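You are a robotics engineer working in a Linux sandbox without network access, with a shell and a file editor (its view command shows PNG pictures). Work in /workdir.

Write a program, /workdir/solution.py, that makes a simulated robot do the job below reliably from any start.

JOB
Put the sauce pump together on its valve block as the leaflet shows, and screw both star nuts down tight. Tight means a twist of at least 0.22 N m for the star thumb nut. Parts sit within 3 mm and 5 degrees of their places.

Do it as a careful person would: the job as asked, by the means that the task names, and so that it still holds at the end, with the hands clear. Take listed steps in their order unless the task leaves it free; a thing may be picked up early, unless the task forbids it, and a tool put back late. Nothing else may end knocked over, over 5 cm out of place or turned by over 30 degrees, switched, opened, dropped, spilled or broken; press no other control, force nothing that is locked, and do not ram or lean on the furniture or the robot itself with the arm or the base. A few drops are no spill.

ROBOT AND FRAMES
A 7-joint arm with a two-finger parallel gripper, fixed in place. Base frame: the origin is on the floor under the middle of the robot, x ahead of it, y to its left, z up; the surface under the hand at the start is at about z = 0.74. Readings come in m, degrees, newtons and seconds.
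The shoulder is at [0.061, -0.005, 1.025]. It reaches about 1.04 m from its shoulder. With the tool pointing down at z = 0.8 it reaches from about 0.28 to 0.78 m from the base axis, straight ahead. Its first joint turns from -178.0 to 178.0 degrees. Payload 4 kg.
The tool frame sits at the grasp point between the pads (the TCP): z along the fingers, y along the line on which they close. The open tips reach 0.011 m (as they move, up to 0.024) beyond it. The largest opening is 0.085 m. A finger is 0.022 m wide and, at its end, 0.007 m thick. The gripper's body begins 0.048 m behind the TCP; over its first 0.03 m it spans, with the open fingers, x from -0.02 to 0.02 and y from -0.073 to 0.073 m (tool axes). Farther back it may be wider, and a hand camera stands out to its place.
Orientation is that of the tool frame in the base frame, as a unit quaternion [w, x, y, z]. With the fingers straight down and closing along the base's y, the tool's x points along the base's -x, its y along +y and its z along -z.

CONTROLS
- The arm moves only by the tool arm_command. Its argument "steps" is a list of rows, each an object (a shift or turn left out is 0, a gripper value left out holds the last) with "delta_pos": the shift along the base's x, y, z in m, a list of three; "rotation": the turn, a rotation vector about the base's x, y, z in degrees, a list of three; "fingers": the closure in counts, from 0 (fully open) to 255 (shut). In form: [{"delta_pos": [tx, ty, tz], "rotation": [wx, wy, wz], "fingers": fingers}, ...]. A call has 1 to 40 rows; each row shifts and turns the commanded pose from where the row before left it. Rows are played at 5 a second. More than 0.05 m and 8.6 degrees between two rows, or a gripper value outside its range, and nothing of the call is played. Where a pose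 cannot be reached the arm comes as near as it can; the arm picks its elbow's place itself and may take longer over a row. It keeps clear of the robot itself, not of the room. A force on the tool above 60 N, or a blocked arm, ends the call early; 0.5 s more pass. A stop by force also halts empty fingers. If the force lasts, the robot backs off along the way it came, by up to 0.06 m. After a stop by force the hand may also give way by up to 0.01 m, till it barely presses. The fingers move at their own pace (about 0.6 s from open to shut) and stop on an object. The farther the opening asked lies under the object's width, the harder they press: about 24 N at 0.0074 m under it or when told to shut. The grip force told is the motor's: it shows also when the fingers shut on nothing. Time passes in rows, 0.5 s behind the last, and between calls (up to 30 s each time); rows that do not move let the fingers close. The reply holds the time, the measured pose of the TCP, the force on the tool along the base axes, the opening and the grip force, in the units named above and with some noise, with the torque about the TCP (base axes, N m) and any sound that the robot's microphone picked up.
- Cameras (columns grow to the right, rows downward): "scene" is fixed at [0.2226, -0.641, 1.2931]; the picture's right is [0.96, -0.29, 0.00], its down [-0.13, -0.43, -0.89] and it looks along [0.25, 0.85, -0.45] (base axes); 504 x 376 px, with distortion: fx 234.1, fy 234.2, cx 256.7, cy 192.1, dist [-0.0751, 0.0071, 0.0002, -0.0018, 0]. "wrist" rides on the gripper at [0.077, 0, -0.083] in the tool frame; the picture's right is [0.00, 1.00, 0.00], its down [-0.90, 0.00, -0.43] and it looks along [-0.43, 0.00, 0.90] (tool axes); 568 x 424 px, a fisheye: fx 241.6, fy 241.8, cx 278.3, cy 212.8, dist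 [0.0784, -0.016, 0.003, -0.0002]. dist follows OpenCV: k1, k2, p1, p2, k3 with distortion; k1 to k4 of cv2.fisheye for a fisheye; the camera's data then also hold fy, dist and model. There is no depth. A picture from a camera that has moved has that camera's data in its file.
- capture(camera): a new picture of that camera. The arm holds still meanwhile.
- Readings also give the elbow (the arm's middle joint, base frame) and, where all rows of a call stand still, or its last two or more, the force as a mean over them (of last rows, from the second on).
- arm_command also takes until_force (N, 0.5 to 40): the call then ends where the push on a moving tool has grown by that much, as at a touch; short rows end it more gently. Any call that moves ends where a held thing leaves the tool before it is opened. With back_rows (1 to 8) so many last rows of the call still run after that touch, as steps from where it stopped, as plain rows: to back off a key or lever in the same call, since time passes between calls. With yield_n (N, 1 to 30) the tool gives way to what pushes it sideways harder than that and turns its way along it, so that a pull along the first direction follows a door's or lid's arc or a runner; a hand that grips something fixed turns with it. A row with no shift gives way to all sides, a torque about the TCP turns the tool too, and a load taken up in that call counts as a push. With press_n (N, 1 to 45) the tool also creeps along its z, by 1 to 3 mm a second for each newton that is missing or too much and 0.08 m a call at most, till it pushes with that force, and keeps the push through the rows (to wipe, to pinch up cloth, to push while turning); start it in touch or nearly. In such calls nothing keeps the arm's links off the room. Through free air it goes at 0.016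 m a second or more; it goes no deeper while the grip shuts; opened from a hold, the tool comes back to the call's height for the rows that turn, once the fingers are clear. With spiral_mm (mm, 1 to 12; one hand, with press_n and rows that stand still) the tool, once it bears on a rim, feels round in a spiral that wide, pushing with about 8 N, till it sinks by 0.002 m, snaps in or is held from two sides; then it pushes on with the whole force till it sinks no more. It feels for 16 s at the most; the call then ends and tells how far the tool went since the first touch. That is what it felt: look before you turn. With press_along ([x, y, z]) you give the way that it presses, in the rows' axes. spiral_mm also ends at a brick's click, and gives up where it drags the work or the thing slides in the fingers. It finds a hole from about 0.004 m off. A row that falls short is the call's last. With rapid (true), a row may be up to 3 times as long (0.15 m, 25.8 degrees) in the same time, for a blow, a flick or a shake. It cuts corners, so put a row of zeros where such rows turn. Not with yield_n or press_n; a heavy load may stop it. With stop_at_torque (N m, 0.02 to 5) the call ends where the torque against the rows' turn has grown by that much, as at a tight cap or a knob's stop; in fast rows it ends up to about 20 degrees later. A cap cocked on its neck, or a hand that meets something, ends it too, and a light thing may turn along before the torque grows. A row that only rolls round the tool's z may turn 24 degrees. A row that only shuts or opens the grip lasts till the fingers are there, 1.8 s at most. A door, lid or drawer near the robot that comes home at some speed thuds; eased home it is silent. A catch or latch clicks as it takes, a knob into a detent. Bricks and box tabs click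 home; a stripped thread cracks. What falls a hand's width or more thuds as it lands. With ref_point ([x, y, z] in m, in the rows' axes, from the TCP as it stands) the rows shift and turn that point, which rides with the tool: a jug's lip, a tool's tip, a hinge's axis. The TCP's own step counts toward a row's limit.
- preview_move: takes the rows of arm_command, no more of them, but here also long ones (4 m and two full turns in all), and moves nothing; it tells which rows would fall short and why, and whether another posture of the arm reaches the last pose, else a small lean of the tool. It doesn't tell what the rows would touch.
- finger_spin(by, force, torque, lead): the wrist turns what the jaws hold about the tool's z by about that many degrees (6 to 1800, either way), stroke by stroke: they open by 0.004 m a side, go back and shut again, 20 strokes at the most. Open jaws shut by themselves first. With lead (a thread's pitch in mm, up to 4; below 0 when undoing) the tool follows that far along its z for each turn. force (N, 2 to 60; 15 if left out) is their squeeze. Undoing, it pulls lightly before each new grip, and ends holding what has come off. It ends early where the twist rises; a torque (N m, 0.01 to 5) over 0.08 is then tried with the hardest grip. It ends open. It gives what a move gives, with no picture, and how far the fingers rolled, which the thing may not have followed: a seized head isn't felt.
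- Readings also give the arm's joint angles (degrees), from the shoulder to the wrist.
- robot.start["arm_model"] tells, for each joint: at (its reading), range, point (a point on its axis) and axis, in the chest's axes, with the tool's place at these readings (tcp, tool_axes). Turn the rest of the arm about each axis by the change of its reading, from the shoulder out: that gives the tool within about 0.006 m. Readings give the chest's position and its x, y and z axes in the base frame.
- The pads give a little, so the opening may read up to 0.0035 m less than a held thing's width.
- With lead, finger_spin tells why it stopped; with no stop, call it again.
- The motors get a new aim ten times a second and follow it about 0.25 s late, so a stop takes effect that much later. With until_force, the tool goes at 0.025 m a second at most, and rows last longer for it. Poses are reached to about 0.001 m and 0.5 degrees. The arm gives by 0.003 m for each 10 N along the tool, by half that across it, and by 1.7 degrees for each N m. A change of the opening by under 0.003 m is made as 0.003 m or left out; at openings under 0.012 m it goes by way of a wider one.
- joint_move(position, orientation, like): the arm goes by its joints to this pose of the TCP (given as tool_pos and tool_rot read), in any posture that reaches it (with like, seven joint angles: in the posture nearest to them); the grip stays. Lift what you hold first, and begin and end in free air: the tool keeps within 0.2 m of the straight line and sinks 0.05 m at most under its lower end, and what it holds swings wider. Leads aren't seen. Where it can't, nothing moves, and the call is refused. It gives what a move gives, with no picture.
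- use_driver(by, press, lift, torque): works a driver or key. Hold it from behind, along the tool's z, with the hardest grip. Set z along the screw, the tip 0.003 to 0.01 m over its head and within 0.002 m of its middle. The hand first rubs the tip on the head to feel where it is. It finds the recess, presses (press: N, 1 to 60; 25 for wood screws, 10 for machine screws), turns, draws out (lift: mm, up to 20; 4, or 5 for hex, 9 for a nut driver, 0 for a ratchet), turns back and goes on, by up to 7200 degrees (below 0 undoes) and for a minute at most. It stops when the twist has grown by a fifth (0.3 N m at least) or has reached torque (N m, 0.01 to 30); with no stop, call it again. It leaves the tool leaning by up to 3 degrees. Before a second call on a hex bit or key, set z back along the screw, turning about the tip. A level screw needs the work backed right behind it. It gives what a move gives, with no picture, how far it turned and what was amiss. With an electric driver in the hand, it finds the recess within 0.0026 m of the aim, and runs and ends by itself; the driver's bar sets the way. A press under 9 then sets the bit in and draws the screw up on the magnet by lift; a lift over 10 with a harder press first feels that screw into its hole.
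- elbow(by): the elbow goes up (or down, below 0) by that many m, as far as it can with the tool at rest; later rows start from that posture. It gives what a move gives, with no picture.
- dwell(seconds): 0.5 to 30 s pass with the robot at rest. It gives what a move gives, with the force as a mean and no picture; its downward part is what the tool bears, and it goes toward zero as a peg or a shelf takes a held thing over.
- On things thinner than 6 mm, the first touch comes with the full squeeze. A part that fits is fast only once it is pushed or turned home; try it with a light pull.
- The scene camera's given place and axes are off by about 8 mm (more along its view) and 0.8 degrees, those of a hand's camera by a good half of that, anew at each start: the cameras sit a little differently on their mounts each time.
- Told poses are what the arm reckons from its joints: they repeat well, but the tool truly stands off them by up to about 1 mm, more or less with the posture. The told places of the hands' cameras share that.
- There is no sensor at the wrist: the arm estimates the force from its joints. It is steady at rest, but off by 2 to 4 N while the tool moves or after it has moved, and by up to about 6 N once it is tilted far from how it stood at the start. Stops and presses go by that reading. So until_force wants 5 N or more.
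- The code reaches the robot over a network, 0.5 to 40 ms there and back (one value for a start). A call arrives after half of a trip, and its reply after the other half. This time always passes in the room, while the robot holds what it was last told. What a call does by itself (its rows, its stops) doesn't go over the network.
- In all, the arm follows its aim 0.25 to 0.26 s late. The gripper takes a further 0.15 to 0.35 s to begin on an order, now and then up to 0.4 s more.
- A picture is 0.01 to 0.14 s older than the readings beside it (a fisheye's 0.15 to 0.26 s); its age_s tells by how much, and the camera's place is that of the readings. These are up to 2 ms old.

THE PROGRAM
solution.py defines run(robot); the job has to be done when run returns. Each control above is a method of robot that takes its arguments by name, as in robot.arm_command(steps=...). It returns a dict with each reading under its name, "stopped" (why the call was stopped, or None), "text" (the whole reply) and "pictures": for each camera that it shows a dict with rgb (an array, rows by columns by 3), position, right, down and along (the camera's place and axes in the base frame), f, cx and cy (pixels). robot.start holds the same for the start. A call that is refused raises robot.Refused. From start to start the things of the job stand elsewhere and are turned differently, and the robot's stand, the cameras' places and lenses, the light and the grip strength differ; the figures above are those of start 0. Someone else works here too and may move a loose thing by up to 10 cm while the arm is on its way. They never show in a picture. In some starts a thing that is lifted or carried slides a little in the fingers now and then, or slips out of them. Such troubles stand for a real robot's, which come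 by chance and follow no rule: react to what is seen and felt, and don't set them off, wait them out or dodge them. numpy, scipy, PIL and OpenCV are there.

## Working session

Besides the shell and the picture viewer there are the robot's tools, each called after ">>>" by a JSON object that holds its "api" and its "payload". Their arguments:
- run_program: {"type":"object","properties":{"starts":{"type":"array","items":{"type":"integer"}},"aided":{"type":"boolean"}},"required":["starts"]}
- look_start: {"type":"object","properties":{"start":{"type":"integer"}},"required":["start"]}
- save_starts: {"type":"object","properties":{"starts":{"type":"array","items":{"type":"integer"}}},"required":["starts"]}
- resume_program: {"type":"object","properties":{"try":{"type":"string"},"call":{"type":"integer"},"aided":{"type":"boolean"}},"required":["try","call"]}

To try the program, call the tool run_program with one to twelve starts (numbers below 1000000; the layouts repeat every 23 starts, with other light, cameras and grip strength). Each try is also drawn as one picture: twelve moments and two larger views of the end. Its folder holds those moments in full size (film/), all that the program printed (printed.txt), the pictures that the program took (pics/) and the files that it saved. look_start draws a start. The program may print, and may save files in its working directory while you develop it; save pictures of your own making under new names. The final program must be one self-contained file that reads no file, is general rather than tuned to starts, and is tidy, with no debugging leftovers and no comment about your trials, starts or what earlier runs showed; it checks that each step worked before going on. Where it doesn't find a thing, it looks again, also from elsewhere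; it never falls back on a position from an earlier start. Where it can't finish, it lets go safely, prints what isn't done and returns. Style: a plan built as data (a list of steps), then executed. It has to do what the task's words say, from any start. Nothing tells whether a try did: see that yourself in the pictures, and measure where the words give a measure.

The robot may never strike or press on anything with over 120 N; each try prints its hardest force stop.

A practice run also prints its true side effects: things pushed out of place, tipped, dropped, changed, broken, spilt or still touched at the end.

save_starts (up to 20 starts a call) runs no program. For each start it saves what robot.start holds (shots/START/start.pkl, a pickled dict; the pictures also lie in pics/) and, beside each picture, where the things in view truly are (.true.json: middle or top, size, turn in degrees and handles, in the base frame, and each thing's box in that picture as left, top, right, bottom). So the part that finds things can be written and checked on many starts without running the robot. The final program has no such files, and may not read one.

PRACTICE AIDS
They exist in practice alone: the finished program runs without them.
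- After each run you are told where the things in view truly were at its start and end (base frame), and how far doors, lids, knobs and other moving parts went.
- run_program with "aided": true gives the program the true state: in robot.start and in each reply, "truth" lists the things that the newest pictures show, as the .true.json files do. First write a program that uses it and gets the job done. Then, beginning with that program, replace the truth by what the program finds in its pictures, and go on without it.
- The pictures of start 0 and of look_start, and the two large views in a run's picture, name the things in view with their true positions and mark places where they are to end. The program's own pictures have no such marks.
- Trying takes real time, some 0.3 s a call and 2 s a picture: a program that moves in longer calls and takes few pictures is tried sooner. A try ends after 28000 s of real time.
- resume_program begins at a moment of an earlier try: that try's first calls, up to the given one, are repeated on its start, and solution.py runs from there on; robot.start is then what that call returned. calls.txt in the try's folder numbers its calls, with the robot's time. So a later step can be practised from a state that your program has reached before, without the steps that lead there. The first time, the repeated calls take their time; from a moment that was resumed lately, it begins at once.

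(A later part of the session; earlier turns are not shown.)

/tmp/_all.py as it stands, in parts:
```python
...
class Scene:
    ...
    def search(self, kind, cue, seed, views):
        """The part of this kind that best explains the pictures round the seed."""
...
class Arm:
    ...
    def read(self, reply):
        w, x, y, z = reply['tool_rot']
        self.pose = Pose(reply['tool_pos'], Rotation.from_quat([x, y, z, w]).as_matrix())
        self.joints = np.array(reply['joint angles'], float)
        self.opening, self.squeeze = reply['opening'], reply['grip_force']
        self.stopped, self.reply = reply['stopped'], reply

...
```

```bash
cd /workdir && cat src/a_head.py src/c_shapes.py src/f_scene.py
```

```text
"""Puts the sauce pump together on its valve block and screws both star nuts tight.

The hand camera sweeps the table, and the shapes of the block and the parts are fitted to the pictures' edges.
Each part is watched on the way to it, in the fingers and in its seat; one that has gone is looked for again.
"""
import itertools
import math
from dataclasses import dataclass, replace
from functools import cached_property, lru_cache

import cv2
import numpy as np
from scipy import fft
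from scipy.spatial.transform import Rotation

MM = 0.001
X, Y, Z = np.eye(3)
TABLE = 0.74


class Trouble(Exception):
    """A step did not go as planned; `place` is where to look for what went wrong."""

    def __init__(self, what, place=None):
        super().__init__(what)
        self.place = place


# ---------------------------------------------------------------- poses

def unit(v):
    v = np.asarray(v, float)
    return v / np.maximum(np.linalg.norm(v, axis=-1, keepdims=True), 1e-12)


def turn(axis, degrees):
    return Rotation.from_rotvec(unit(axis) * math.radians(degrees)).as_matrix()


def angle(a, b):
    return math.degrees(math.acos(np.clip(unit(a) @ unit(b), -1, 1)))


def swing(a, b):
    """The smallest rotation that takes direction a to direction b."""
    axis = np.cross(a, b)
    if np.linalg.norm(axis) < 1e-9:
        axis = np.cross(a, X if abs(unit(a)[0]) < 0.9 else Y)
    return turn(axis, angle(a, b))


def heading(v):
    return math.degrees(math.atan2(v[1], v[0]))


class Pose:
    """A rigid placement: position p and rotation matrix R."""

    def __init__(self, p=(0, 0, 0), R=np.eye(3)):
        self.p, self.R = np.array(p, float), np.array(R, float)

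    def __matmul__(self, other):
        return Pose(self.p + self.R @ other.p, self.R @ other.R)

    def inverse(self):
        return Pose(-self.p @ self.R, self.R.T)

    def out(self, points):
        return points @ self.R.T + self.p

    def into(self, points):
        return (points - self.p) @ self.R

    def shifted(self, by):
        return Pose(self.p + by, self.R)

    def nudged(self, twist):
        return Pose(self.p + twist[:3], Rotation.from_rotvec(twist[3:]).as_matrix() @ self.R)

    def twist_from(self, other):
        return np.r_[self.p - other.p, Rotation.from_matrix(self.R @ other.R.T).as_rotvec()]

    @property
    def axis(self):
        return self.R[:, 2]


# ---------------------------------------------------------------- the hand and the parts (mm)

def tip_depth(opening):
    """How far the fingertips reach beyond the TCP; they swing outward on parallel links."""
    return math.sqrt(0.0575**2 - (opening / 2 - 0.0057)**2) - 0.033


def link(a, b, width, thickness):
    a, b = np.array([0, *a]), np.array([0, *b])
    return Box((-width / 2, width / 2), (-thickness / 2, thickness / 2), (0, np.linalg.norm(b - a)), '',
               Pose(a * MM, swing(Z, b - a)))


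def finger_solids(opening):
    half, tip = opening / 2 / MM, tip_depth(opening) / MM
    knuckle = (62 - 7 * (1 - half / 42.5)**2, tip - 100 + 7 * (1 - half / 42.5))
    solids = [Box((-x, x), (s * (half + inner), s * (half + outer)), (tip - back, tip - front), '')
              for s in (1, -1) for x, inner, outer, back, front in ((11, 0, 7, 37.5, 0), (8, 7, 13, 42, 6))]
    for s in (1, -1):
        solids += [Box((-14, 14), (s * (half + 1), s * (half + 18)), (tip - 52, tip - 39), ''),
                   Box((-14, 14), (s * (half + 18), s * (half + 31)), (tip - 57, tip - 44), ''),
                   link((s * (half + 25), tip - 51), (s * knuckle[0], knuckle[1]), 28, 13),
                   link((s * 13, -78), (s * (half + 7.5), tip - 45), 39, 12),
                   link((s * 31, -84), (s * (knuckle[0] + 5), knuckle[1]), 28, 14)]
    return solids


PALM = [Box((-15, 15), (-21, 21), (-70, -49), ''), Box((-17, 17), (-36, 36), (-80, -62), ''),
        Box((-17, 17), (-43, 43), (-104, -72), '')]
WRIST = [Rod(78, -180, -102, shows=''), Rod(84, -350, -180, shows=''),
         Box((-57, -28), (-18, 18), (-121, -81), ''),
         Box((62, 100), (-15, 15), (-118, -78), ''), Box((35, 65), (-8, 8), (-130, -102), ''),
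         Box((30, 84), (-47, 47), (-172, -138), '')]
WRIST_SKIN = np.vstack([solid.skin(16 * MM) for solid in WRIST])


@lru_cache(64)
def gripper(opening):
    return Shape(finger_solids(opening) + PALM, step=40 * MM)


@lru_cache(64)
def hand_points(opening):
    """Points on the fingertips, and points on the rest of the hand."""
    solids = finger_solids(opening)
    tips = np.vstack([solid.skin(6 * MM) for solid in solids[:4]])
    return tips, np.vstack([solid.skin(14 * MM) for solid in solids[4:] + PALM] + [WRIST_SKIN])


@dataclass
class Cue:
    """Tints that give a part away (with their heights), the tilts it may then have, and where on its axis."""
    tints: dict
    tilts: tuple
    along: float = 0
    tries: int = 8


@dataclass
class Grip:
    """A way to take a part, in mm and in the part's axes."""
    width: float
    point: tuple             # where the pads meet it
    depth: float             # how far the fingertips pass that point
    cost: float = 0
    aside: float = 0         # how far the point lies off the middle of the pads, either way
    spins: range = range(0, 360, 15)
    rolls: tuple = (0,)
    sink: float = 0          # how much lower the hand is sent, so that the fingertips slide on the table
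    lays: bool = True        # whether the part can be laid on its side from this grip
    endwise: bool = False    # whether the pads close along the part's axis


@dataclass(eq=False)
class Kind:
    """A sort of thing. Parts have their origin in the middle, and z up as they are built in."""
    name: str
    shape: Shape
    repeat: float = 0        # degrees about z after which it looks the same; 0 for round things
    places: tuple = ()       # mm along the block of its seats
    tint: str = None
    cues: tuple = ()
    grips: tuple = ()
    seat: float = 0          # mm over the table of its middle, when it is in place
    drop: float = 0          # mm above its place from which it may be let go
    lead_in: float = 0       # mm above that at which it first meets its mates
    press: float = 2.5       # mm past that height to which the hand is sent
    lean: float = 0          # degrees by which the tool may lean while it is put in
    squeeze: float = 8       # mm under its width to which the fingers are sent; 0 for a soft part
    roll: float = 0.3        # degrees by which it may stay askew between the pads
    sure: float = 0.3        # the score at which a picture shows it in its seat
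    lenience: float = 0      # the share of that score that counts even if its colour does not show there
    reversible: bool = False
    flat: bool = False       # whether fingertips on its top can draw it along


CENTRES, STUDS, ROW = (-58, 0, 58), (-108, 108), (-75, 0, 75)
BLOCK = Kind('valve block', Shape(
    [Box((-124, 124), (-31, 31), (25, 64), 't')]
    + [Box((s * 93, s * 123), (-31, 31), (0, 25), '') for s in (1, -1)]
    + [Box((s * 93, s * 123), (-51.5, 51.5), (0, 4), 't') for s in (1, -1)]
    + [Rod(8, 64, 153, x, shows='s') for x in STUDS],
    [Rod(43.4, 53, 64, x, shows='t') for x in CENTRES] + [Rod(25, 30, 53, x, shows='t') for x in CENTRES],
    step=3 * MM), 180)
SEAL_BOARD = Kind('seal drain board', Shape(
    [Box((-119.7, 119.7), (-129.7, 129.7), (0, 8), 'tb')]
    + [Rod(25, 8, 12, x, -90, '') for x in ROW] + [Rod(25, 8, 18, x, 80, 't') for x in ROW]
    + [Box((x - 5, x + 5), (-38, 14), (8, 18), 't') for x in ROW],
    [Rod(21, 8, 12, x, -90, 't') for x in ROW], step=4 * MM), 360)
PISTON_BOARD = Kind('piston drain board', Shape(
    [Box((-129.7, 129.7), (-129.7, 129.7), (0, 8), 'tb')]
    + [Rod(5, 8, 12, x, -90, 't') for x in (-45, 45)] + [Rod(40, 8, 19, x, 80, '') for x in ROW]
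    + [Box((x - 5, x + 5), (-45, 15), (8, 18), 't') for x in (-83, 83)],
    [Rod(34.5, 8, 19, x, 80, 't') for x in ROW], step=4 * MM), 360)
LEAFLET = Kind('leaflet', Shape(
    [Box((-210, 210), (0, 301), (-3, 0), 't', Pose([0, -0.097, 0.005], turn(X, 60)))], step=5 * MM), 360)

ORIGIN = (0, 0, 0)
BALL = Kind(
    'valve ball', Shape([Sphere(22)]), places=CENTRES, tint='red', cues=[Cue({'red': (15,)}, (0,))],
    grips=[Grip(22, ORIGIN, 8), Grip(22, ORIGIN, 5.5, 1.5), Grip(22, ORIGIN, 7, 1, 5), Grip(22, ORIGIN, 4.5, 3, 6)],
    seat=41, drop=36, press=-1.5, lean=5, sure=0.4)
RING = Kind(
    'seal ring', Shape([Rod(39, -2.5, 2.5, shows='tb')], [Rod(25, -2.5, 2.5, shows='tb')]),
    places=CENTRES, tint='blue', cues=[Cue({'blue': (4, 20)}, (0,))],
    grips=[Grip(28, ORIGIN, 5), Grip(28, ORIGIN, 4, 2, 4), Grip(28, ORIGIN, 1.5, 6, sink=2.2),
           Grip(28, ORIGIN, 0.5, 10, 7, sink=2.2)],
    seat=55.5, drop=22, lean=18, squeeze=0, sure=0.45, reversible=True, flat=True)
CYLINDER = Kind(
    'pump cylinder', Shape([Rod(40, -35, 35)], [Rod(31, -35, 35, shows='t')], step=3 * MM),
    places=CENTRES, tint='amber', cues=[Cue({'amber': (25,)}, (0, 13, 90))],
    grips=[Grip(40, (0, 0, 18), 12), Grip(40, ORIGIN, 12, 1), Grip(40, (0, 0, 26), 8, 1.5),
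           Grip(40, (0, 0, -18), 12, 2), Grip(70, ORIGIN, 6, 8, spins=range(0, 360, 180), endwise=True)],
    seat=93, lead_in=6, lean=33, lenience=0.6, reversible=True)
PISTON = Kind(
    'piston', Shape([Rod(30.5, -44.5, -24.5), Rod(30.6, -35.5, -33, shows='tb'),
                     Rod(10, -24.5, 42.5, shows='s'), Rod(8, 42.5, 44.5, shows='t')]),
    places=CENTRES, tint='grey',
    cues=[Cue({'upright': (45, 60, 75), 'pale': (18,)}, (0,), tries=40),
          Cue({'bluish': (25,), 'pale': (18,)}, (99, 92, 85), -34)],
    grips=[Grip(10, (0, 0, 36), 8), Grip(10, (0, 0, 39), 8, 0.5), Grip(10, (0, 0, 41), 8, 1),
           Grip(30.5, (0, 0, -28), 7, 1), Grip(30.5, (0, 0, -35), 8, 1), Grip(30.5, (0, 0, -40), 6, 3),
           Grip(10, (0, 0, -5), 6, 1.5, 4), Grip(10, (0, 0, 10), 4, 4, 5)],
    seat=102.5, lead_in=70, lean=26, lenience=1)
YOKE = Kind(
    'yoke bar', Shape([Box((-124, 124), (-23, 23), (-7, 7))], [Rod(12, -7, 7, x, shows='t') for x in CENTRES]
                      + [Rod(9, -7, 7, x, shows='t') for x in STUDS], step=3 * MM),
    repeat=180, places=(0,), tint='blue', cues=[Cue({'blue': (20,)}, (0, 5, 11))],
    grips=[Grip(46, (x, 0, 0), depth, abs(x) / 8 + (9 - depth) / 3, 0, range(0, 360, 180), (0, -4, 4, -8, 8))
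           for x in (0, -15, 15, -30, 30) for depth in (9, 5.5, 2.5)],
    seat=135, lead_in=25, lean=18, roll=3, sure=0.5, reversible=True, flat=True)
NUT = Kind(
    'star thumb nut', Shape([Star(34, 27.7, -1.5, 10), Rod(19, -10, -1.5, shows='bs')]),
    repeat=60, places=STUDS, tint='dark', cues=[Cue({'dark': (14,)}, (0, 55, 90, 180))],
    grips=[Grip(width, (0, 0, 4), depth, cost + (8 - depth) / 2, 0, range(first, 360, 60), lays=not first)
           for width, first, cost in ((29.4, 30, 0), (33.5, 0, 1)) for depth in (8, 5)]
    + [Grip(33.5, (0, 0, 2), 4.5, 6, 6.5, range(0, 360, 60)), Grip(29.4, (0, 0, 2), 4.5, 7, 6.5, range(30, 360, 60)),
       Grip(20, ORIGIN, 5, 8, spins=range(0, 360, 180), endwise=True)],
    seat=159, lead_in=4, lean=4, squeeze=13, sure=0.4, lenience=0.6, flat=True)
PARTS = (YOKE, BALL, RING, CYLINDER, NUT, PISTON)            # the easiest to find first
LEAFLET_ORDER = (BALL, RING, CYLINDER, PISTON, YOKE, NUT)
ROUND_STUDS = Shape([Rod(18, 64, 158, x) for x in STUDS], step=20 * MM)
ROUND_BLOCK = Shape([Box((-124, 124), (-33, 33), (0, 66)), Box((-80, 80), (-21, 21), (66, 130))], step=20 * MM)

BLOCK_TOP = 64       # mm over the table
RING_FLAT = 0.75     # the score below which a ring may be lying askew in its bore
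PITCH = 1.25         # mm, of the studs' thread
NUT_DOWN = 152       # mm over the table of the middle of a nut that bears on the yoke
TIGHT = 0.32         # N m, with a margin over the 0.22 that the job asks for


# ---------------------------------------------------------------- what stands on the table

class Relief:
    """A map of how high the given things reach over the table."""

    def __init__(self, grid, things, base=None):
        self.grid, self.wide = grid, {}
        heights = np.full(grid.shape, TABLE, np.float32) if base is None else base.heights.copy()
        for skin in (thing.skin for thing in things):
            np.maximum.at(heights, grid.cells(skin), skin[:, 2])
        self.heights = cv2.morphologyEx(heights, cv2.MORPH_CLOSE, np.ones((3, 3)))

    def gap(self, points, margin=0.0):
        """How far the points are above everything within the margin round them."""
        if margin not in self.wide:
            size = 2 * round(abs(margin) / self.grid.cell) + 1
            spread_by = cv2.dilate if margin > 0 else cv2.erode
            form = cv2.MORPH_ELLIPSE if size < 20 else cv2.MORPH_RECT
            self.wide[margin] = spread_by(self.heights, cv2.getStructuringElement(form, (size, size)))
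        return points[..., 2] - self.wide[margin][self.grid.cells(points)]

    def lowered(self, places, points):
        """The places, at the heights where points that ride with them come to rest."""
        return places - Z * self.gap(places[:, None] + points, -2 * MM).min(1)[:, None]


class Scene:
    """The table, its fixtures and the parts, as last seen."""

    def __init__(self, views, mount):
        self.mount, self.block, self.parts = mount, None, []
        coarse = Grid((-1.2, -1.2), (1.3, 1.3), 0.01)
        green = cv2.morphologyEx(np.uint8(tinted(views, 'green', coarse.points(0)) > 0.5), cv2.MORPH_OPEN, None)
        if green.sum() < 1500:
            raise Trouble('the table was not found')
        self.outline = cv2.boxPoints(cv2.minAreaRect(np.float32(coarse.points(0)[green > 0, :2])))
        low, high = self.outline.min(0), self.outline.max(0)
        self.plan, self.fine = Grid(low - 0.03, high + 0.03, 4 * MM), Grid(low - 0.3, high + 0.3, 2 * MM)
        self.find_fixtures(views)

    def on_table(self, points, margin=0.0):
        corners = self.outline - self.outline.mean(0)
        sides = (corners + np.roll(corners, 1, 0)) / 2
        beyond = (points[..., :2] - self.outline.mean(0)) @ unit(sides).T - np.linalg.norm(sides, axis=1)
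        return beyond.max(-1) < -margin

    def find_fixtures(self, views):
        """Finds the boards, the block and the leaflet, and from them how the camera sits."""
        places, mount = self.plan.points(0), None if self.block else self.mount
        inner = self.on_table(places, 0.06)
        boards = match_apart((SEAL_BOARD, PISTON_BOARD), views, self.plan, inner)
        fit(boards, [FLAT] * 2, views, (16, 16, 12, 9, 6, 4), mount=mount)
        found = match_apart((BLOCK, SEAL_BOARD, PISTON_BOARD), views, self.plan, inner)
        fit(found, [FLAT] * 3, views, (6, 4, 3, 2, 2), found, mount)
        covered = cv2.erode(np.uint8(tinted(views, 'green', places) < 0.3), np.ones((19, 19))) > 0
        unexplained = covered & (Relief(self.fine, found).gap(places + MM * Z, 0.02) > 0)
        leaflet = match_from_above(LEAFLET, views, self.plan, unexplained & self.on_table(places, 0.03))
        fit([leaflet], [FLAT], views, (8, 5, 3), found)
        slides = np.arange(-30, 31)[:, None] * MM * leaflet.pose.R[:, 0]
        leaflet.pose = leaflet.pose.shifted(slides[agreement(leaflet, views, found, slides)[0].argmax()])
        if agreement(found[0], views, self.parts)[0][0] < 0.5 and not self.block:
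            raise Trouble('the valve block was not found')
        self.block = self.block or found[0]
        self.fixtures = [self.block, *found[1:], leaflet]
        self.map_ground()

    def calibrate(self, views):
        """Settles the camera's mount and the block's place, given close views of the block as well."""
        fit(self.fixtures[:3], [FLAT] * 3, views, (2, 1.5, 1, 1), self.things, self.mount)
        self.map_ground()

    def map_ground(self):
        self.ground = Relief(self.fine, self.fixtures + self.built)

    @property
    def built(self):
        return [part for part in self.parts if part.seat is not None]

    @property
    def things(self):
        return self.fixtures + [part for part in self.parts if not part.in_hand]

    def loose(self, kinds=PARTS, near=None, within=0.16):
        return [part for part in self.parts if part.kind in kinds and part.seat is None and not part.in_hand
                and (near is None or np.linalg.norm((part.pose.p - near)[:2]) < within + part.shape.reach)]

    def lacking(self, kinds=PARTS):
        return sum(len(kind.places) for kind in kinds) - sum(part.kind in kinds for part in self.parts)

    def seat(self, kind, x):
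        return self.block.pose @ Pose(np.array([x, 0, kind.seat]) * MM)

    def seated(self, kind, x):
        return next((part for part in self.parts if part.kind is kind and part.seat == x), None)

    def forget(self, part):
        self.parts.remove(part)
        self.map_ground()

    def relief(self, without=None):
        return Relief(self.fine, [part for part in self.loose() if part is not without], self.ground)

    def judge(self, part, views, others, lenience=0.0):
        """Scores the part by its outline and its colour; with the wrong colour it keeps the share `lenience`."""
        edges = agreement(part, views, others)[0]
        body = part.pose.out(part.shape.core)
        views = nearest_views(views, body.mean(0), 9, self.fixtures) or views
        in_sight = average(views, [view.clear for view in views], body).sum()
        colour = ramp(tinted(views, part.kind.tint, body).sum() / (in_sight + 0.1), 0.1, 0.5)
        part.score = edges[0] * max(colour, lenience)

    def refine(self, part, views, others, reaches=(4, 3, 2, 1.5)):
        """Fits the part's pose, and lays it flat on what is under it if the pictures allow that."""
        fit([part], [LOOSE], views, reaches, others)
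        self.judge(part, views, others)
        upright = Z * np.sign(part.pose.axis[2] + 0.1) if part.kind is not BALL else part.pose.axis
        level = swing(part.pose.axis, upright) @ part.pose.R
        sink, sink_tilted = (self.ground.lowered(part.pose.p[None], part.shape.skin @ R.T)[0, 2] - part.pose.p[2]
                             for R in (level, part.pose.R))
        would_drop_flat = part.kind is NUT and sink < sink_tilted and angle(part.pose.axis, upright) < 35
        nearly_flat = part.shape.reach * np.linalg.norm(part.pose.axis - upright) < 4.5 * MM
        if (would_drop_flat or nearly_flat) and abs(sink) < 7 * MM:
            sight = unit(sum(unit(part.pose.p - view.pose.p) * view.scale(part.pose.p)**2 for view in views))
            flat = Thing(part.kind, Pose(part.pose.p + sight * sink / sight[2], level))
            fit([flat], [FLAT], views, (2.5, 2, 1.5), others)
            self.judge(flat, views, others)
            if flat.score > part.score - (0.35 if would_drop_flat else 0.15 if abs(sink) < 3 * MM else 0.04):
                part.pose, part.score = flat.pose, flat.score

    def shows(self, part, views, lenience=0.0):
        """The part where the views show it within a few mm of its last place, or None if they show too little."""
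        shifts = Grid((-5 * MM, -5 * MM), (5 * MM, 5 * MM), MM).points(-TABLE).reshape(-1, 3)
        others = [thing for thing in self.things if thing is not part]
        scores, seen = agreement(part, views, others, shifts)
        if seen < 40 or not nearest_views(views, part.pose.p, 1):
            return None
        found = Thing(part.kind, part.pose.shifted(shifts[scores.argmax()]))
        found.views = nearest_views([*part.views, *views], found.pose.p + 5 * MM * Z, 4, [self.block]) or views
        self.refine(found, found.views, others, (3, 2, 1.5))
        self.judge(found, views, others, lenience)
        return found

    def sighting(self, part, views):
        """The part as the views show it in or next to its seat."""
        others = [thing for thing in self.things if thing is not part]
        seen = Thing(part.kind, part.pose)
        if part.kind is NUT:
            tries = [Thing(NUT, part.pose @ Pose(lift * MM * Z, turn(Z, spin)))
                     for spin in range(0, 60, 6) for lift in (0, 3, 6)]
            seen = max(tries, key=lambda nut: agreement(nut, views, others)[0][0])
        leeway = ((0.2, 0.2, 3), (0.2, 0.2, 5)) if part.kind is NUT else ((1.5, 1.5, 0.3), (0.3, 0.3, 0.5))
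        fit([seen], [latitude(*leeway)], views, (2.5, 2, 1.5, 1), others)
        self.judge(seen, views, others, part.kind.lenience)
        note('   sighting %.2f %.0f' % (seen.score, agreement(seen, views, others)[1]), tw(seen.pose.twist_from(part.pose)), true(part.kind, part.pose))  # DEV
        return seen

    def caught(self, kind, seat, views):
        """The loose part that best explains the views if it has fallen onto that seat and stuck askew or too high."""
        foot, tries = Pose(kind.shape.skin[:, 2].min() * Z), []
        shifts = np.array(list(itertools.product((-4, -2, 0, 2, 4), (-4, -2, 0, 2, 4), range(0, kind.lead_in + 7, 3))))
        for tilt, yaw in [(0, 0), *itertools.product((6, 12, 18), range(0, 360, 30))]:
            pose = seat @ foot @ Pose(R=turn(turn(Z, yaw) @ X, tilt)) @ foot.inverse()
            scores = agreement(Thing(kind, pose), views, self.things, shifts * MM)[0]
            tries.append(Thing(kind, pose.shifted(shifts[scores.argmax()] * MM), scores.max(), views))
        part = max(tries, key=lambda part: part.score)
        fit([part], [LOOSE], views, (3, 2, 1.5), self.things)
        self.judge(part, views, self.things, kind.lenience)
        return part

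    def fallen_in(self, kind, x, views):
        """The part that the views show in that seat or caught on it, if they show one."""
        part = Thing(kind, self.seat(kind, x), seat=x)
        part.score = self.sighting(part, views).score
        if kind in (CYLINDER, PISTON, YOKE):
            caught = self.caught(kind, part.pose, views)
            note('   caught %.2f' % caught.score, tw(caught.pose.twist_from(part.pose)), true(kind, caught.pose))  # DEV
            astray = angle(caught.pose.axis, Z) > 5 or caught.pose.p[2] - part.pose.p[2] > 5 * MM
            part = caught if astray and caught.score > part.score else part
        return part if part.score > max(kind.sure, 0.5) else None

    def search(self, kind, cue, seed, views):
        """The part of this kind that best explains the pictures round the seed."""
        shape = kind.shape
        shifts = Grid((-1, -1), (1, 1), 0.25).points(-TABLE).reshape(-1, 3) * (0.008 + shape.reach / 10)
        nearby = [thing for thing in self.things
                  if np.linalg.norm(thing.pose.p - seed) < 0.1 + shape.reach + thing.shape.reach]
        found = []
        for tilt in cue.tilts:
            tries = []
            for yaw in np.arange(0, 360 if tilt % 180 else kind.repeat or 1, math.degrees(6 * MM / shape.reach)):
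                R = turn(Z, yaw) @ turn(Y, tilt)
                places = self.ground.lowered(seed + shifts - R[:, 2] * cue.along * MM, shape.specks @ R.T)
                tries.append((R, places, tinted(views, kind.tint, places[:, None] + shape.core @ R.T).mean(1)))
            least = max(colour.max() for _, _, colour in tries) - 0.12
            best = []
            for R, places, colour in tries:
                if colour.max() >= least:
                    middle = np.median(places, 0)
                    score = colour + agreement(Thing(kind, Pose(middle, R)), views, (), places - middle)[0]
                    best.append(Thing(kind, Pose(places[score.argmax()], R), score.max()))
            found.append(max(best, key=lambda part: part.score))
            found[-1].views = views
            self.refine(found[-1], views, nearby)
        return max(found, key=lambda part: part.score + (0.1 if kind is NUT and part.standing else 0))

    def find(self, kind, views, count, near=None):
        """Up to count parts of the kind that aren't on the list yet, anywhere or near a place."""
        places, relief = self.plan.points(0), self.relief()
        allowed = self.on_table(places) & (np.linalg.norm(places[..., :2], axis=2) < 1.05)
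        if near is not None:
            allowed &= np.linalg.norm((places - near)[..., :2], axis=2) < 0.17
            on_block = np.all(np.abs(self.block.pose.into(places)[..., :2]) < BLOCK.shape.solids[0].high[:2], 2)
            places[on_block, 2] -= self.ground.gap(places[on_block], 8 * MM) + 4 * MM
        seeds = []
        for cue in kind.cues:
            shown = np.float32(allowed & (relief.gap(places + 0.022 * Z, 4 * MM) > 0))
            for tint, heights in cue.tints.items():
                shown[allowed] *= np.mean([tinted(views, tint, places[allowed] + h * MM * Z) for h in heights], 0)
            shown = blur(shown, (3 * MM if kind is PISTON else 0.6 * kind.shape.reach) / self.plan.cell)
            peaks = places[self.plan.cells(self.plan.peaks(shown, 0.015, 0.05)[:cue.tries])]
            seeds += [(rank, cue, seed) for rank, seed in enumerate(peaks)]
        found, least = [], 0.3 if near is None else 0.45
        for _, cue, seed in sorted(seeds, key=lambda entry: entry[0] / entry[1].tries):
            if sum(part.score > 0.6 for part in found) >= count:
                break
            showing = nearest_views(views, seed + 0.025 * Z, 5, self.fixtures)
            if len(showing) < min(2, len(views)):
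                continue
            part = self.search(kind, cue, seed, showing)
            if near is not None and kind is not BALL and cue is kind.cues[-1] and 0.15 < part.score < 0.6:
                propped = replace(cue, tilts=range(20, 90 if kind.reversible else 180, 20))
                leaning = self.search(kind, propped, seed, showing)
                part = leaning if leaning.score > 0.6 else part
            if part.score > least and (relief.gap(part.pose.out(part.shape.core)) < -MM).mean() < 0.4:
                twins = [other for other in found if np.linalg.norm(other.pose.p - part.pose.p) < 0.02]
                found = [other for other in found if other not in twins]
                found.append(max(twins + [part], key=lambda part: part.score))
        return sorted(found, key=lambda part: -part.score)[:count]

    def complete(self, views, near=None):
        """Adds to the list what the views show of the parts that it lacks, be they loose or fallen into a seat."""
        empty = [(kind, x) for kind in LEAFLET_ORDER for x in kind.places if not self.seated(kind, x)]
        for kind, x in empty if near is not None else ():
            close = np.linalg.norm((self.seat(kind, x).p - near)[:2]) < 0.13
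            if close and kind is empty[0][0] and self.lacking([kind]) and (part := self.fallen_in(kind, x, views)):
                self.parts.append(part)
                self.map_ground()
        for kind in PARTS:
            while self.lacking([kind]) and (found := self.find(kind, views, self.lacking([kind]), near)):
                self.parts += [part for part in found if part.score > 0.45] or found[:1]
```

```bash
cd /workdir && cat src/h_grasp.py src/g_arm.py
```

```text
# ---------------------------------------------------------------- choosing grasps

FLIP = np.diag([1.0, -1.0, -1.0])


@dataclass
class Grasp:
    """A part as the hand takes it: the tool's pose, and the part's pose in the tool's frame."""
    part: Thing
    grip: Grip
    tool: Pose
    held: Pose
    cost: float
    opening: float = 0.0

    @property
    def kind(self):
        return self.part.kind

    @property
    def width(self):
        return self.grip.width * MM

    @property
    def release(self):
        """The opening at which the fingers are clear of the part."""
        return (self.width if self.kind.squeeze else 2 * self.kind.shape.reach) + 10 * MM

    def at(self, pose):
        """The part at that pose, shaped as it is between the fingers."""
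        shape = self.kind.shape
        return Thing(self.kind, pose, form=None if self.kind.squeeze else Squashed(shape, self.width / shape.reach / 2))


@dataclass
class Placing:
    """Where a held part is to rest, and how far above that it has to be let go."""
    cost: float = math.inf
    goal: Pose = None
    drop: float = 0.0


@dataclass
class Shove:
    """Where the shut fingers start and how they slide: from behind a part, or bearing on its top."""
    start: Pose
    slide: np.ndarray
    on_top: bool


def crowding(tool, opening, relief):
    """0 where the hand has ample room, more as it gets tight, and infinite where it would touch."""
    tips, body = (tool.out(points) for points in hand_points(round(opening, 3)))
    for cost, margin in ((0, 6 * MM), (1.5, 4 * MM), (4, 2 * MM)):
        if relief.gap(tips, margin).min() > 0.8 * MM and relief.gap(body, 2 * margin).min() > 2 * margin:
            return cost
    return math.inf


def candidates(part):
    """Every grasp of the part that comes from above, whether there is room for it or not."""
    kind, axis = part.kind, Z if part.kind is BALL else part.pose.axis
    frame = part.pose.R
    if not kind.repeat:
        level = unit(np.cross(Z, axis)) if abs(axis[2]) < 0.999 else unit(np.cross(axis, X))
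        frame = np.stack([np.cross(level, axis), level, axis], 1)
    leans = [turn(Y, lean) for lean in range(-56, 57, 8)]
    for grip in kind.grips:
        point = part.pose.p + frame @ grip.point * MM
        for spin, roll, aside in itertools.product(grip.spins, grip.rolls, {grip.aside, -grip.aside}):
            spun, rolled = frame @ turn(Z, spin), turn(X, roll)
            closing = axis * math.cos(math.radians(spin)) if grip.endwise else spun @ Y
            down = -axis * np.sign(axis[2]) if abs(axis[2]) > 0.85 else unit(closing * closing[2] - Z)
            for lean in leans if abs(closing[2]) < 0.65 else ():
                square = np.stack([np.cross(closing, down), closing, down], 1) @ lean
                slant = angle(square @ rolled @ Z, -Z)
                if slant > 58:
                    continue
                offset = np.array([aside, 0, grip.depth]) * MM - tip_depth(grip.width * MM) * Z
                taken = Pose(part.pose.p, frame if kind.repeat else spun)
                held = Pose(point + square @ offset, square).inverse() @ taken
                if kind is BALL or (kind.reversible and held.axis[2] > 0):
                    held.R = FLIP if kind is BALL else held.R @ FLIP
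                tool = Pose(point + square @ rolled @ offset, square @ rolled)
                yield Grasp(part, grip, tool, held, grip.cost + abs(roll) / 2 + (slant / 14)**1.5)


class Planner:
    """Weighs grasps and placings by the room round the hand and the ease of the arm's posture."""

    def __init__(self, arm, scene, part, failures=()):
        self.arm, self.scene, self.part, self.failures = arm, scene, part, failures
        self.slack = float(part.in_hand)      # limits are less strict once the part is held
        self.wrist = arm.chain.inverse([arm.aim])[0][0, 6]
        self.crowded, self.relief = scene.relief(), scene.relief(without=part)

    def strain(self, tools, rise):
        """How awkward each pose is for the arm, which has to rise straight up from it."""
        chain = self.arm.chain
        q, room = chain.inverse(tools)
        room = np.minimum(room, chain.inverse([tool.shifted(rise * Z) for tool in tools])[1])
        joints = chain.forward(q)[2]
        forearm = joints[:, 3] + np.linspace(0, 1, 6)[:, None, None] * (joints[:, 5] - joints[:, 3])
        free = (room > 6) & (self.relief.gap(forearm, 0.05).min(0) > 0.05)
        costs = 4 * ramp(room, 30, 6)**2 + np.abs(q[:, 6] - self.wrist) / 150
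        for failure in self.failures:
            costs += [3 * (np.linalg.norm(tool.p - failure.p) < 0.02 and abs(tool.R[:, 1] @ failure.R[:, 1]) > 0.9
                           and tool.axis @ failure.axis > 0.98) for tool in tools]
        return np.where(free, costs, math.inf)

    def obscured(self, tool, points, screen):
        """The share of the points that a screen standing with the block would hide from the hand's camera."""
        block = self.scene.block.pose
        return screen.hides(block.into(points), block.into(tool.out(self.arm.mount.told.p))).mean()

    def placing(self, grasp, goals, drop, rise, opening):
        """The best of the goals for a part held like this."""
        tools, best = [goal @ grasp.held.inverse() for goal in goals], Placing()
        tips = hand_points(round(grasp.width, 3))[0]
        costs = self.strain(tools, rise) if tools else []
        for k in np.argsort(costs):
            if costs[k] >= best.cost:
                break
            above = max(1 * MM - self.relief.gap(tools[k].out(tips), 6 * MM).min(), 0)
            if above <= drop + (0.5 + 2.5 * self.slack) * MM:
                tool = tools[k].shifted(above * Z)
                body = goals[k].out(grasp.kind.shape.core)
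                body = np.vstack([body, body + (above + 0.02) * Z])
                cost = (costs[k] + 2 * max(above - drop, 0) / MM
                        + max(crowding(tool, gape, self.relief) for gape in (grasp.width, opening))
                        + 6 * self.obscured(tool.shifted(0.02 * Z), body, ROUND_STUDS))
                if cost < best.cost:
                    best = Placing(cost, goals[k], above)
        return best

    def seating(self, grasp, seat):
        kind = grasp.kind
        if seat is None or angle(grasp.held.axis, -Z) > kind.lean * (1 + 0.15 * self.slack):
            return Placing()
        if kind is NUT and np.linalg.norm(grasp.held.p[:2]) > 3 * MM:      # it has to turn about the tool's axis
            return Placing()
        goals = [seat @ Pose(R=turn(Z, spin)) for spin in range(0, 360, 180 if kind is YOKE else 15)]
        return self.placing(grasp, goals, kind.drop * MM, (kind.drop + kind.lead_in + 15) * MM, grasp.release)

    def room_over(self, height):
        """A map of how far each place is from the table's edge and from anything taller than that."""
        places = self.scene.plan.points(height)
        bare = self.scene.on_table(places, 0.03) & (self.relief.gap(places, 2 * MM) > 0)
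        return cv2.distanceTransform(np.uint8(bare), cv2.DIST_L2, 5) * self.scene.plan.cell

    @cached_property
    def spots(self):
        """Some bare places on the table within easy reach."""
        places, room = self.scene.plan.points(0), self.room_over(MM)
        reach = np.linalg.norm((places - self.arm.chain.shoulder)[..., :2], axis=2)
        merit = np.minimum(room, 0.09) - 0.03 * np.linalg.norm(places - self.scene.block.pose.p, axis=2)
        return self.scene.plan.peaks(np.where((room > 0.035) & (abs(reach - 0.48) < 0.15), merit, -1), 0.04, -0.5)[:4]

    def can_be_stood_up(self, lying):
        """Whether the hand could later take a part that lies like this at a slant."""
        down, level = -unit(lying.axis + 0.9 * Z), np.cross(Z, lying.axis)
        tool = Pose(lying.p - 0.035 * down, np.stack([np.cross(level, down), level, down], 1))
        return self.strain([tool], 0.045)[0] < 4 and crowding(tool, 0.05, self.relief) == 0

    def rests(self, rotations):
        """Poses in which the part, turned in those ways, would touch the table at a bare place."""
        goals = []
        for R in rotations:
            specks = self.part.shape.specks @ R.T
            goals += [Pose(p, R) for p in self.spots - Z * specks[:, 2].min()
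                      if self.relief.gap(p + specks, 12 * MM).min() > -MM]
        return goals

    def staging(self, grasp, upright, drop):
        """The best way to set the part down on the table, upright or on its side."""
        back = -grasp.held.R[2]
        up = Z if upright else unit(back * [1, 1, 0])
        can_lie = grasp.grip.lays and grasp.kind in (CYLINDER, PISTON, NUT)
        if angle(up, back) > 58.5 + 5 * self.slack or not (upright or can_lie):
            return Placing()
        goals = self.rests([turn(Z, yaw) @ swing(up, Z) for yaw in range(0, 360, 30)])
        handy = [goal for goal in goals if upright or self.can_be_stood_up(goal)]
        placing = self.placing(grasp, handy, drop, 0.04, grasp.opening)
        if not (placing.goal or upright):
            placing = self.placing(grasp, goals, drop, 0.04, grasp.opening)
            placing.cost += 30
        return placing

    def riddance(self, grasp):
        """A way to set the part down: upright, else on its side, else just as it hangs in the fingers."""
        for upright, drop in ((True, 1.5 * MM), (True, 6 * MM), (False, 6 * MM)):
            placing = self.staging(grasp, upright, drop)
            if placing.goal:
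                return placing
        goals = self.rests([pointing_down(side) @ grasp.held.R for side in range(0, 360, 30)])
        return self.placing(grasp, goals, 0.025, 0.04, grasp.release)

    def room_to_take(self, grasp):
        """How tight it is for the fingers to come down round the part and close; sets the opening for that."""
        best, swept = math.inf, crowding(grasp.tool, grasp.width, self.relief)
        for extra in (0, 8, 16, 26):
            opening = min(grasp.release + extra * MM, Arm.WIDEST)
            if swept < best:
                swept = max(swept, crowding(grasp.tool, opening, self.relief))
                cost = max(swept, crowding(grasp.tool, opening, self.crowded))
                if cost < best:
                    best, grasp.opening = cost, opening
        return best

    def grasp(self, seat):
        """The best grasp: one that takes the part to its seat, or else to a better place on the table."""
        grasps, best, least = list(candidates(self.part)), None, math.inf
        costs = np.array([grasp.cost for grasp in grasps]) + self.strain([grasp.tool for grasp in grasps], 0.045)
        onward = {}
        for k in np.argsort(costs):
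            grasp = grasps[k]
            if costs[k] >= least:
                break
            key = (id(grasp.grip), *np.round(grasp.held.p / MM), *np.round(grasp.held.axis * 50))
            if costs[k] + onward.get(key, 0) >= least:
                continue
            grasp.cost = costs[k] + self.room_to_take(grasp)
            if grasp.cost < least:
                grasp.cost += 4 * self.obscured(grasp.tool, self.part.pose.out(self.part.shape.core), ROUND_BLOCK)
            if grasp.cost < least and key not in onward:
                onward[key] = min(self.seating(grasp, seat).cost, 100)      # at worst, it is moved just as it lies
                for upright, drop, extra in ((True, 1.5 * MM, 12), (False, 4 * MM, 30)):
                    if onward[key] > extra:
                        onward[key] = min(onward[key], extra + self.staging(grasp, upright, drop).cost)
            grasp.cost += onward.get(key, 0)
            if grasp.cost < least:
                best, least = grasp, grasp.cost
        return best

    def touches(self, way):
        """Where the shut fingertips could start to move the part that way, and whether they then bear on its top."""
        middle, skin = self.part.pose.p, self.part.skin
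        behind, low = middle + way * (((skin - middle) @ way).min() - 0.02), skin[:, 2].min()
        for lift in (0.15, 0.45):
            yield np.r_[behind[:2], low + 1.5 * MM + lift * (middle[2] - low)], False
        if self.part.kind.flat:
            top = skin[np.linalg.norm((skin - middle)[:, :2], axis=1) < 0.013, 2].max()
            yield np.r_[middle[:2], top + 2 * MM], True

    def shove(self):
        """The best way to push or draw the part to where it has more room, if there is one."""
        middle, specks = self.part.pose.p, self.part.pose.out(self.part.shape.specks)
        room, best, least = self.room_over(specks[:, 2].min() - TABLE + 2 * MM), None, math.inf
        for bearing in range(0, 360, 10):
            way = turn(Z, bearing) @ X
            slides = np.arange(0.02, 0.11, 0.01)[:, None] * way
            slides = slides[np.cumprod(self.relief.gap(specks + slides[:, None], -4 * MM).min(1) > -2 * MM) > 0]
            merits = np.minimum(room[self.scene.plan.cells(middle + slides)], 0.08) - 0.1 * slides @ way
            if not len(slides) or merits.max() < room[self.scene.plan.cells(middle)]:
                continue
            leans = [(way, 0), *itertools.product((way, np.cross(Z, way)), (-15, 15, -30, 30))]
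            for (tip, on_top), side, (axis, lean) in itertools.product(self.touches(way), range(0, 360, 90), leans):
                cost = abs(lean) / 15 - 200 * merits.max()
                if cost >= least:
                    continue
                R = turn(axis, lean) @ pointing_down(bearing + side)
                start = Pose(tip - np.r_[tip_depth(0) * R[:2, 2], (hand_points(0)[0] @ R[2]).min()], R)
                slide = slides[merits.argmax()] + (0 if on_top else 0.01) * way
                path = [start.shifted(share * slide) for share in (0, 0.5, 1)]
                cost += max(crowding(tool, 0, self.relief) for tool in path) + crowding(start, 0, self.crowded)
                if cost < least:
                    cost += self.strain(path, 0.045).max()
                if cost < least:
                    best, least = Shove(start, slide, on_top), cost
        return best

# ---------------------------------------------------------------- the arm

class Chain:
    """Forward and inverse kinematics from the robot's own arm model."""

    def __init__(self, start):
        model = start['arm_model']
        chest, frame = np.array(start['chest position']), np.array(start['chest axes'])
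        self.at, self.limits = np.array(model['at']), np.array(model['range'])
        self.points = chest + np.array(model['point']) @ frame
        self.axes = unit(np.array(model['axis']) @ frame)
        self.tool = Pose(chest + np.array(model['tcp']) @ frame,
                         Rotation.from_matrix((np.array(model['tool_axes']) @ frame).T).as_matrix())
        self.shoulder = np.array([*self.points[0, :2], self.points[1, 2]])
        self.upper = np.linalg.norm(self.points[3] - self.points[1])
        self.fore = np.linalg.norm(self.points[5] - self.points[3])
        self.hand = np.linalg.norm(self.tool.p - self.points[5])

    def forward(self, q):
        """Tool positions and rotations, joint points and joint axes for rows of joint angles."""
        R, t = np.tile(np.eye(3), (len(q), 1, 1)), np.zeros((len(q), 3))
        points, axes = [], []
        for j in range(7):
            points.append(R @ self.points[j] + t)
            axes.append(R @ self.axes[j])
            K = np.cross(np.eye(3), self.axes[j])
            a = np.radians(q[:, j] - self.at[j])[:, None, None]
            R = R @ (np.eye(3) + np.sin(a) * K + (1 - np.cos(a)) * (K @ K))
            t = points[-1] - R @ self.points[j]
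        return R @ self.tool.p + t, R @ self.tool.R, np.stack(points, 1), np.stack(axes, 1)

    def span(self, bend):
        return math.sqrt(self.upper**2 + self.fore**2 + 2 * self.upper * self.fore * math.cos(math.radians(bend)))

    def inverse(self, poses):
        """Elbow-up joint angles for the poses, and how many degrees each stays off the joint limits."""
        p, R = np.array([pose.p for pose in poses]), np.array([pose.R for pose in poses])
        wrist = p - self.hand * R[:, :, 2] - self.shoulder
        cosine = ((wrist * wrist).sum(1) - self.upper**2 - self.fore**2) / (2 * self.upper * self.fore)
        bend = np.arccos(np.clip(cosine, -1, 1))
        q = np.zeros((len(p), 7))
        q[:, 0] = np.arctan2(wrist[:, 1], wrist[:, 0])
        q[:, 1] = (np.arctan2(np.hypot(wrist[:, 0], wrist[:, 1]), wrist[:, 2])
                   - np.arctan2(self.fore * np.sin(bend), self.upper + self.fore * np.cos(bend)))
        q[:, 3] = bend
        _, straight, _, axes = self.forward(np.degrees(q))
        frame = np.stack([np.cross(axes[:, 4], axes[:, 5]), axes[:, 5], -axes[:, 4]], 2)
        rest = frame.transpose(0, 2, 1) @ R @ straight.transpose(0, 2, 1) @ frame
        q[:, 4] = -np.arctan2(rest[:, 1, 2], rest[:, 0, 2])
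        q[:, 5] = np.arccos(np.clip(rest[:, 2, 2], -1, 1))
        q[:, 6] = -np.arctan2(rest[:, 2, 1], -rest[:, 2, 0])
        q = np.degrees(q)
        room = np.minimum(q - self.limits[:, 0], self.limits[:, 1] - q)
        room[:, 3] = np.minimum(room[:, 3] + 4, q[:, 3] - 10)
        room[:, 5] = np.minimum(room[:, 5], q[:, 5] - 8)
        return q, room.min(1)

    def within_reach(self, pose):
        """The pose, leaning towards the shoulder as far as the arm needs to take it."""
        for _ in range(70):
            if np.linalg.norm(pose.p - self.hand * pose.axis - self.shoulder) < self.span(22):
                break
            pose = Pose(pose.p, turn(np.cross(pose.axis, pose.p - self.shoulder), 1) @ pose.R)
        return pose

    def outward(self, point):
        return unit((point - self.shoulder) * [1, 1, 0])


def between(a, b, shift=0.045, degrees=8.0):
    """Poses from a (left out) to b, in steps no longer than given."""
    twist = b.twist_from(a)
    n = max(1, math.ceil(np.linalg.norm(twist[:3]) / shift),
            math.ceil(math.degrees(np.linalg.norm(twist[3:])) / degrees))
    return [a.nudged(twist * k / n) for k in range(1, n + 1)]


def pointing_down(side):
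    """The tool's rotation with the fingers down and the camera towards `side` (a heading in degrees)."""
    return turn(Z, side) @ np.diag([1.0, -1.0, -1.0])


class Arm:
    """Sends moves and keeps the commanded pose (`aim`) and the newest readings."""

    WIDEST = 0.0853

    def __init__(self, robot):
        self.robot, self.chain = robot, Chain(robot.start)
        self.read(robot.start)
        self.aim = self.pose
        self.mount = Mount(self.pose.inverse() @ told_pose(robot.start['pictures']['wrist']))

    def read(self, reply):
        w, x, y, z = reply['tool_rot']
        self.pose = Pose(reply['tool_pos'], Rotation.from_quat([x, y, z, w]).as_matrix())
        self.joints = np.array(reply['joint angles'], float)
        self.opening, self.squeeze = reply['opening'], reply['grip_force']
        self.stopped, self.reply = reply['stopped'], reply

    def call(self, control, **arguments):
        try:
            self.read(getattr(self.robot, control)(**arguments))
        except self.robot.Refused as refusal:
            raise Trouble(f'{control} was refused: {refusal}')

    def counts(self, opening):
        return int(np.clip(round(255 * (1 - opening / self.WIDEST)), 0, 255))

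    def play(self, poses, opening=None, **options):
        """Runs through the poses, one row each; tells whether it got to the last."""
        for first in range(0, len(poses), 40):
            path = [self.aim] + poses[first:first + 40]
            twists = [b.twist_from(a) for a, b in zip(path, path[1:])]
            rows = [{'delta_pos': t[:3].round(6).tolist(), 'rotation': np.degrees(t[3:]).round(4).tolist()}
                    for t in twists]
            if opening is not None and first == 0:
                rows[0]['fingers'] = self.counts(opening)
            self.call('arm_command', steps=rows, **options)
            self.aim = path[-1]
            if self.stopped or self.lag() > 8 * MM:
                way = unit(path[-1].p - path[0].p)
                straight = self.stopped and "on the row's line" in self.stopped and 'until_force' in options
                self.aim = self.aim.shifted(way * (way @ (self.pose.p - self.aim.p))) if straight else self.pose
                return False
        return True

    def lag(self):
        twist = self.pose.twist_from(self.aim)
        return np.linalg.norm(twist[:3]) + 0.1 * np.linalg.norm(twist[3:])

    def grip(self, opening):
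        self.play([self.aim], opening)

    def trim(self):
        """What has to be added to a commanded pose for the tool to stand there."""
        twist = self.aim.twist_from(self.pose)
        return np.r_[np.clip(twist[:3], -4 * MM, 4 * MM), np.clip(twist[3:], -0.015, 0.015)]

    def repose(self, goal):
        """Goes to the goal by the joints, into the elbow-up posture."""
        x, y, z, w = Rotation.from_matrix(goal.R).as_quat().tolist()
        self.call('joint_move', position=goal.p.tolist(), orientation=[w, x, y, z],
                  like=np.clip(self.chain.inverse([goal])[0][0], *self.chain.limits.T).tolist())
        self.aim = self.pose if self.stopped else goal
        return not self.stopped

    def route(self, goal, headroom):
        """Rows up, across as the joints would go, and down to the goal; headroom tells how far a pose could sink."""
        ends = np.array([self.joints, self.chain.inverse([goal])[0][0]])
        share = np.linspace(0, 1, 61)[:, None]
        p, R, _, _ = self.chain.forward(ends[0] + share * (ends[1] - ends[0]))
        first, last = self.aim.twist_from(Pose(p[0], R[0])), goal.twist_from(Pose(p[-1], R[-1]))
        across = [Pose(*pair).nudged((1 - s) * first + s * last) for *pair, s in zip(p, R, share[:, 0])]
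        level = max(pose.p[2] - headroom(pose) for pose in across[::2])
        heights = np.linspace(max(level, self.aim.p[2]), max(level, goal.p[2]), len(across))
        across = [Pose([*pose.p[:2], z], pose.R) for pose, z in zip(across, heights)]
        fine = between(self.aim, across[0], 0.01) + across + between(across[-1], goal, 0.01)
        fine = [self.aim] + [self.chain.within_reach(pose) for pose in fine[:-1]] + [goal]
        rows = [self.aim]
        for corner, beyond in zip(fine[1:], fine[2:] + [None]):
            bends = beyond is None or len(between(rows[-1], beyond)) > 1
            if bends or np.linalg.norm(np.cross(corner.p - rows[-1].p, unit(beyond.p - rows[-1].p))) > 3 * MM:
                rows += between(rows[-1], corner)
        return rows[1:]

    def picture(self):
        reply = self.robot.capture(camera='wrist')
        self.truth = reply.get('truth')  # DEV
        return View(reply['pictures']['wrist'], self.mount, self.pose, self.opening)
```

```bash
cd /workdir && ls runs | tail -40 | tr '\n' ' '; echo; python3 - <<'E'
import glob,re
out=[]
for f in sorted(glob.glob('runs/0*/log.txt')):
    L=open(f).read().splitlines()
    cur=None;seq=[]
    for l in L:
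        if ' seat ' in l:
            if cur=='ring' and seq: out.append((f,seq))
            cur='ring' if 'seal ring' in l else None; seq=[]
        elif cur=='ring':
            m=re.search(r'sighting ([\d.]+)',l)
            if m: seq.append(float(m.group(1)))
            if 'tamped' in l: seq.append('T')
            if ' grasp ' in l or 'round' in l:
                if seq: out.append((f,seq))
                cur=None;seq=[]
import numpy as np
fin=[s[-1] for f,s in out if s[-1]!='T']
print(len(fin),np.percentile(fin,[1,5,10,25,50]))
for f,s in out:
    if len(s)>1 or s[-1]<0.8: print(f,s)
E
```

```text
029_start87 029_start88 029_start89 030_start90 030_start91 030_start92 030_start93 030_start94 030_start95 030_start96 031_start100 031_start101 031_start102 031_start103 031_start97 031_start98 031_start99 033_start100 034_start100 034_start104 035_start100 036_start100 037_start100 038_start100 039_start100 040_start105 040_start106 040_start107 040_start108 040_start109 040_start110 040_start111 041_start111 042_start112 042_start113 042_start114 042_start115 042_start116 042_start117 042_start118 
242 [0.    0.662 0.84  0.88  0.9  ]
runs/013_start30/log.txt [0.46]
runs/013_start31/log.txt [0.47]
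runs/014_start28/log.txt [0.58, 'T', 0.52, 0.55, 0.66]
runs/014_start29/log.txt [0.53, 'T', 0.53, 0.56, 0.7]
runs/014_start30/log.txt [0.53, 'T', 0.9]
runs/014_start35/log.txt [0.51, 'T', 0.42, 0.72]
runs/014_start45/log.txt [0.45, 'T', 0.47, 0.71]
runs/019_start35/log.txt [0.48, 'T', 0.92]
runs/020_start59/log.txt [0.6, 'T', 0.57, 'T', 0.89]
runs/020_start59/log.txt [0.52, 'T', 0.46, 'T', 0.92]
runs/020_start61/log.txt [0.57, 'T', 0.92]
runs/020_start62/log.txt [0.67, 'T', 0.88]
runs/020_start64/log.txt [0.54, 'T', 0.43, 'T', 0.92]
runs/020_start64/log.txt [0.51, 'T', 0.43, 'T', 0.91]
runs/025_start70/log.txt [0.51, 'T', 0.9]
runs/029_start85/log.txt [0.48, 'T', 0.91]
runs/030_start95/log.txt [0.53, 'T', 0.93]
runs/040_start106/log.txt [0.0]
runs/040_start107/log.txt [0.0]
runs/040_start107/log.txt [0.0]
runs/040_start111/log.txt [0.45, 'T', 0.48, 'T', 0.92]
runs/040_start111/log.txt [0.7]
runs/042_start112/log.txt [0.16, 0.0, 0.0]
runs/042_start112/log.txt [0.43, 'T', 0.5, 'T', 0.44, 'T', 0.43, 0.46]
runs/042_start112/log.txt [0.56, 'T', 0.36, 'T', 0.57, 'T', 0.6]
runs/042_start114/log.txt [0.06, 0.0, 0.0]
runs/042_start114/log.txt [0.62, 'T', 0.42, 'T', 0.4, 'T', 0.42, 0.61]
runs/042_start114/log.txt [0.0, 0.0]
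runs/042_start115/log.txt [0.33, 'T', 0.64, 'T', 0.92]
runs/042_start117/log.txt [0.0]
runs/042_start118/log.txt [0.49, 'T', 0.48, 'T', 0.93]
```

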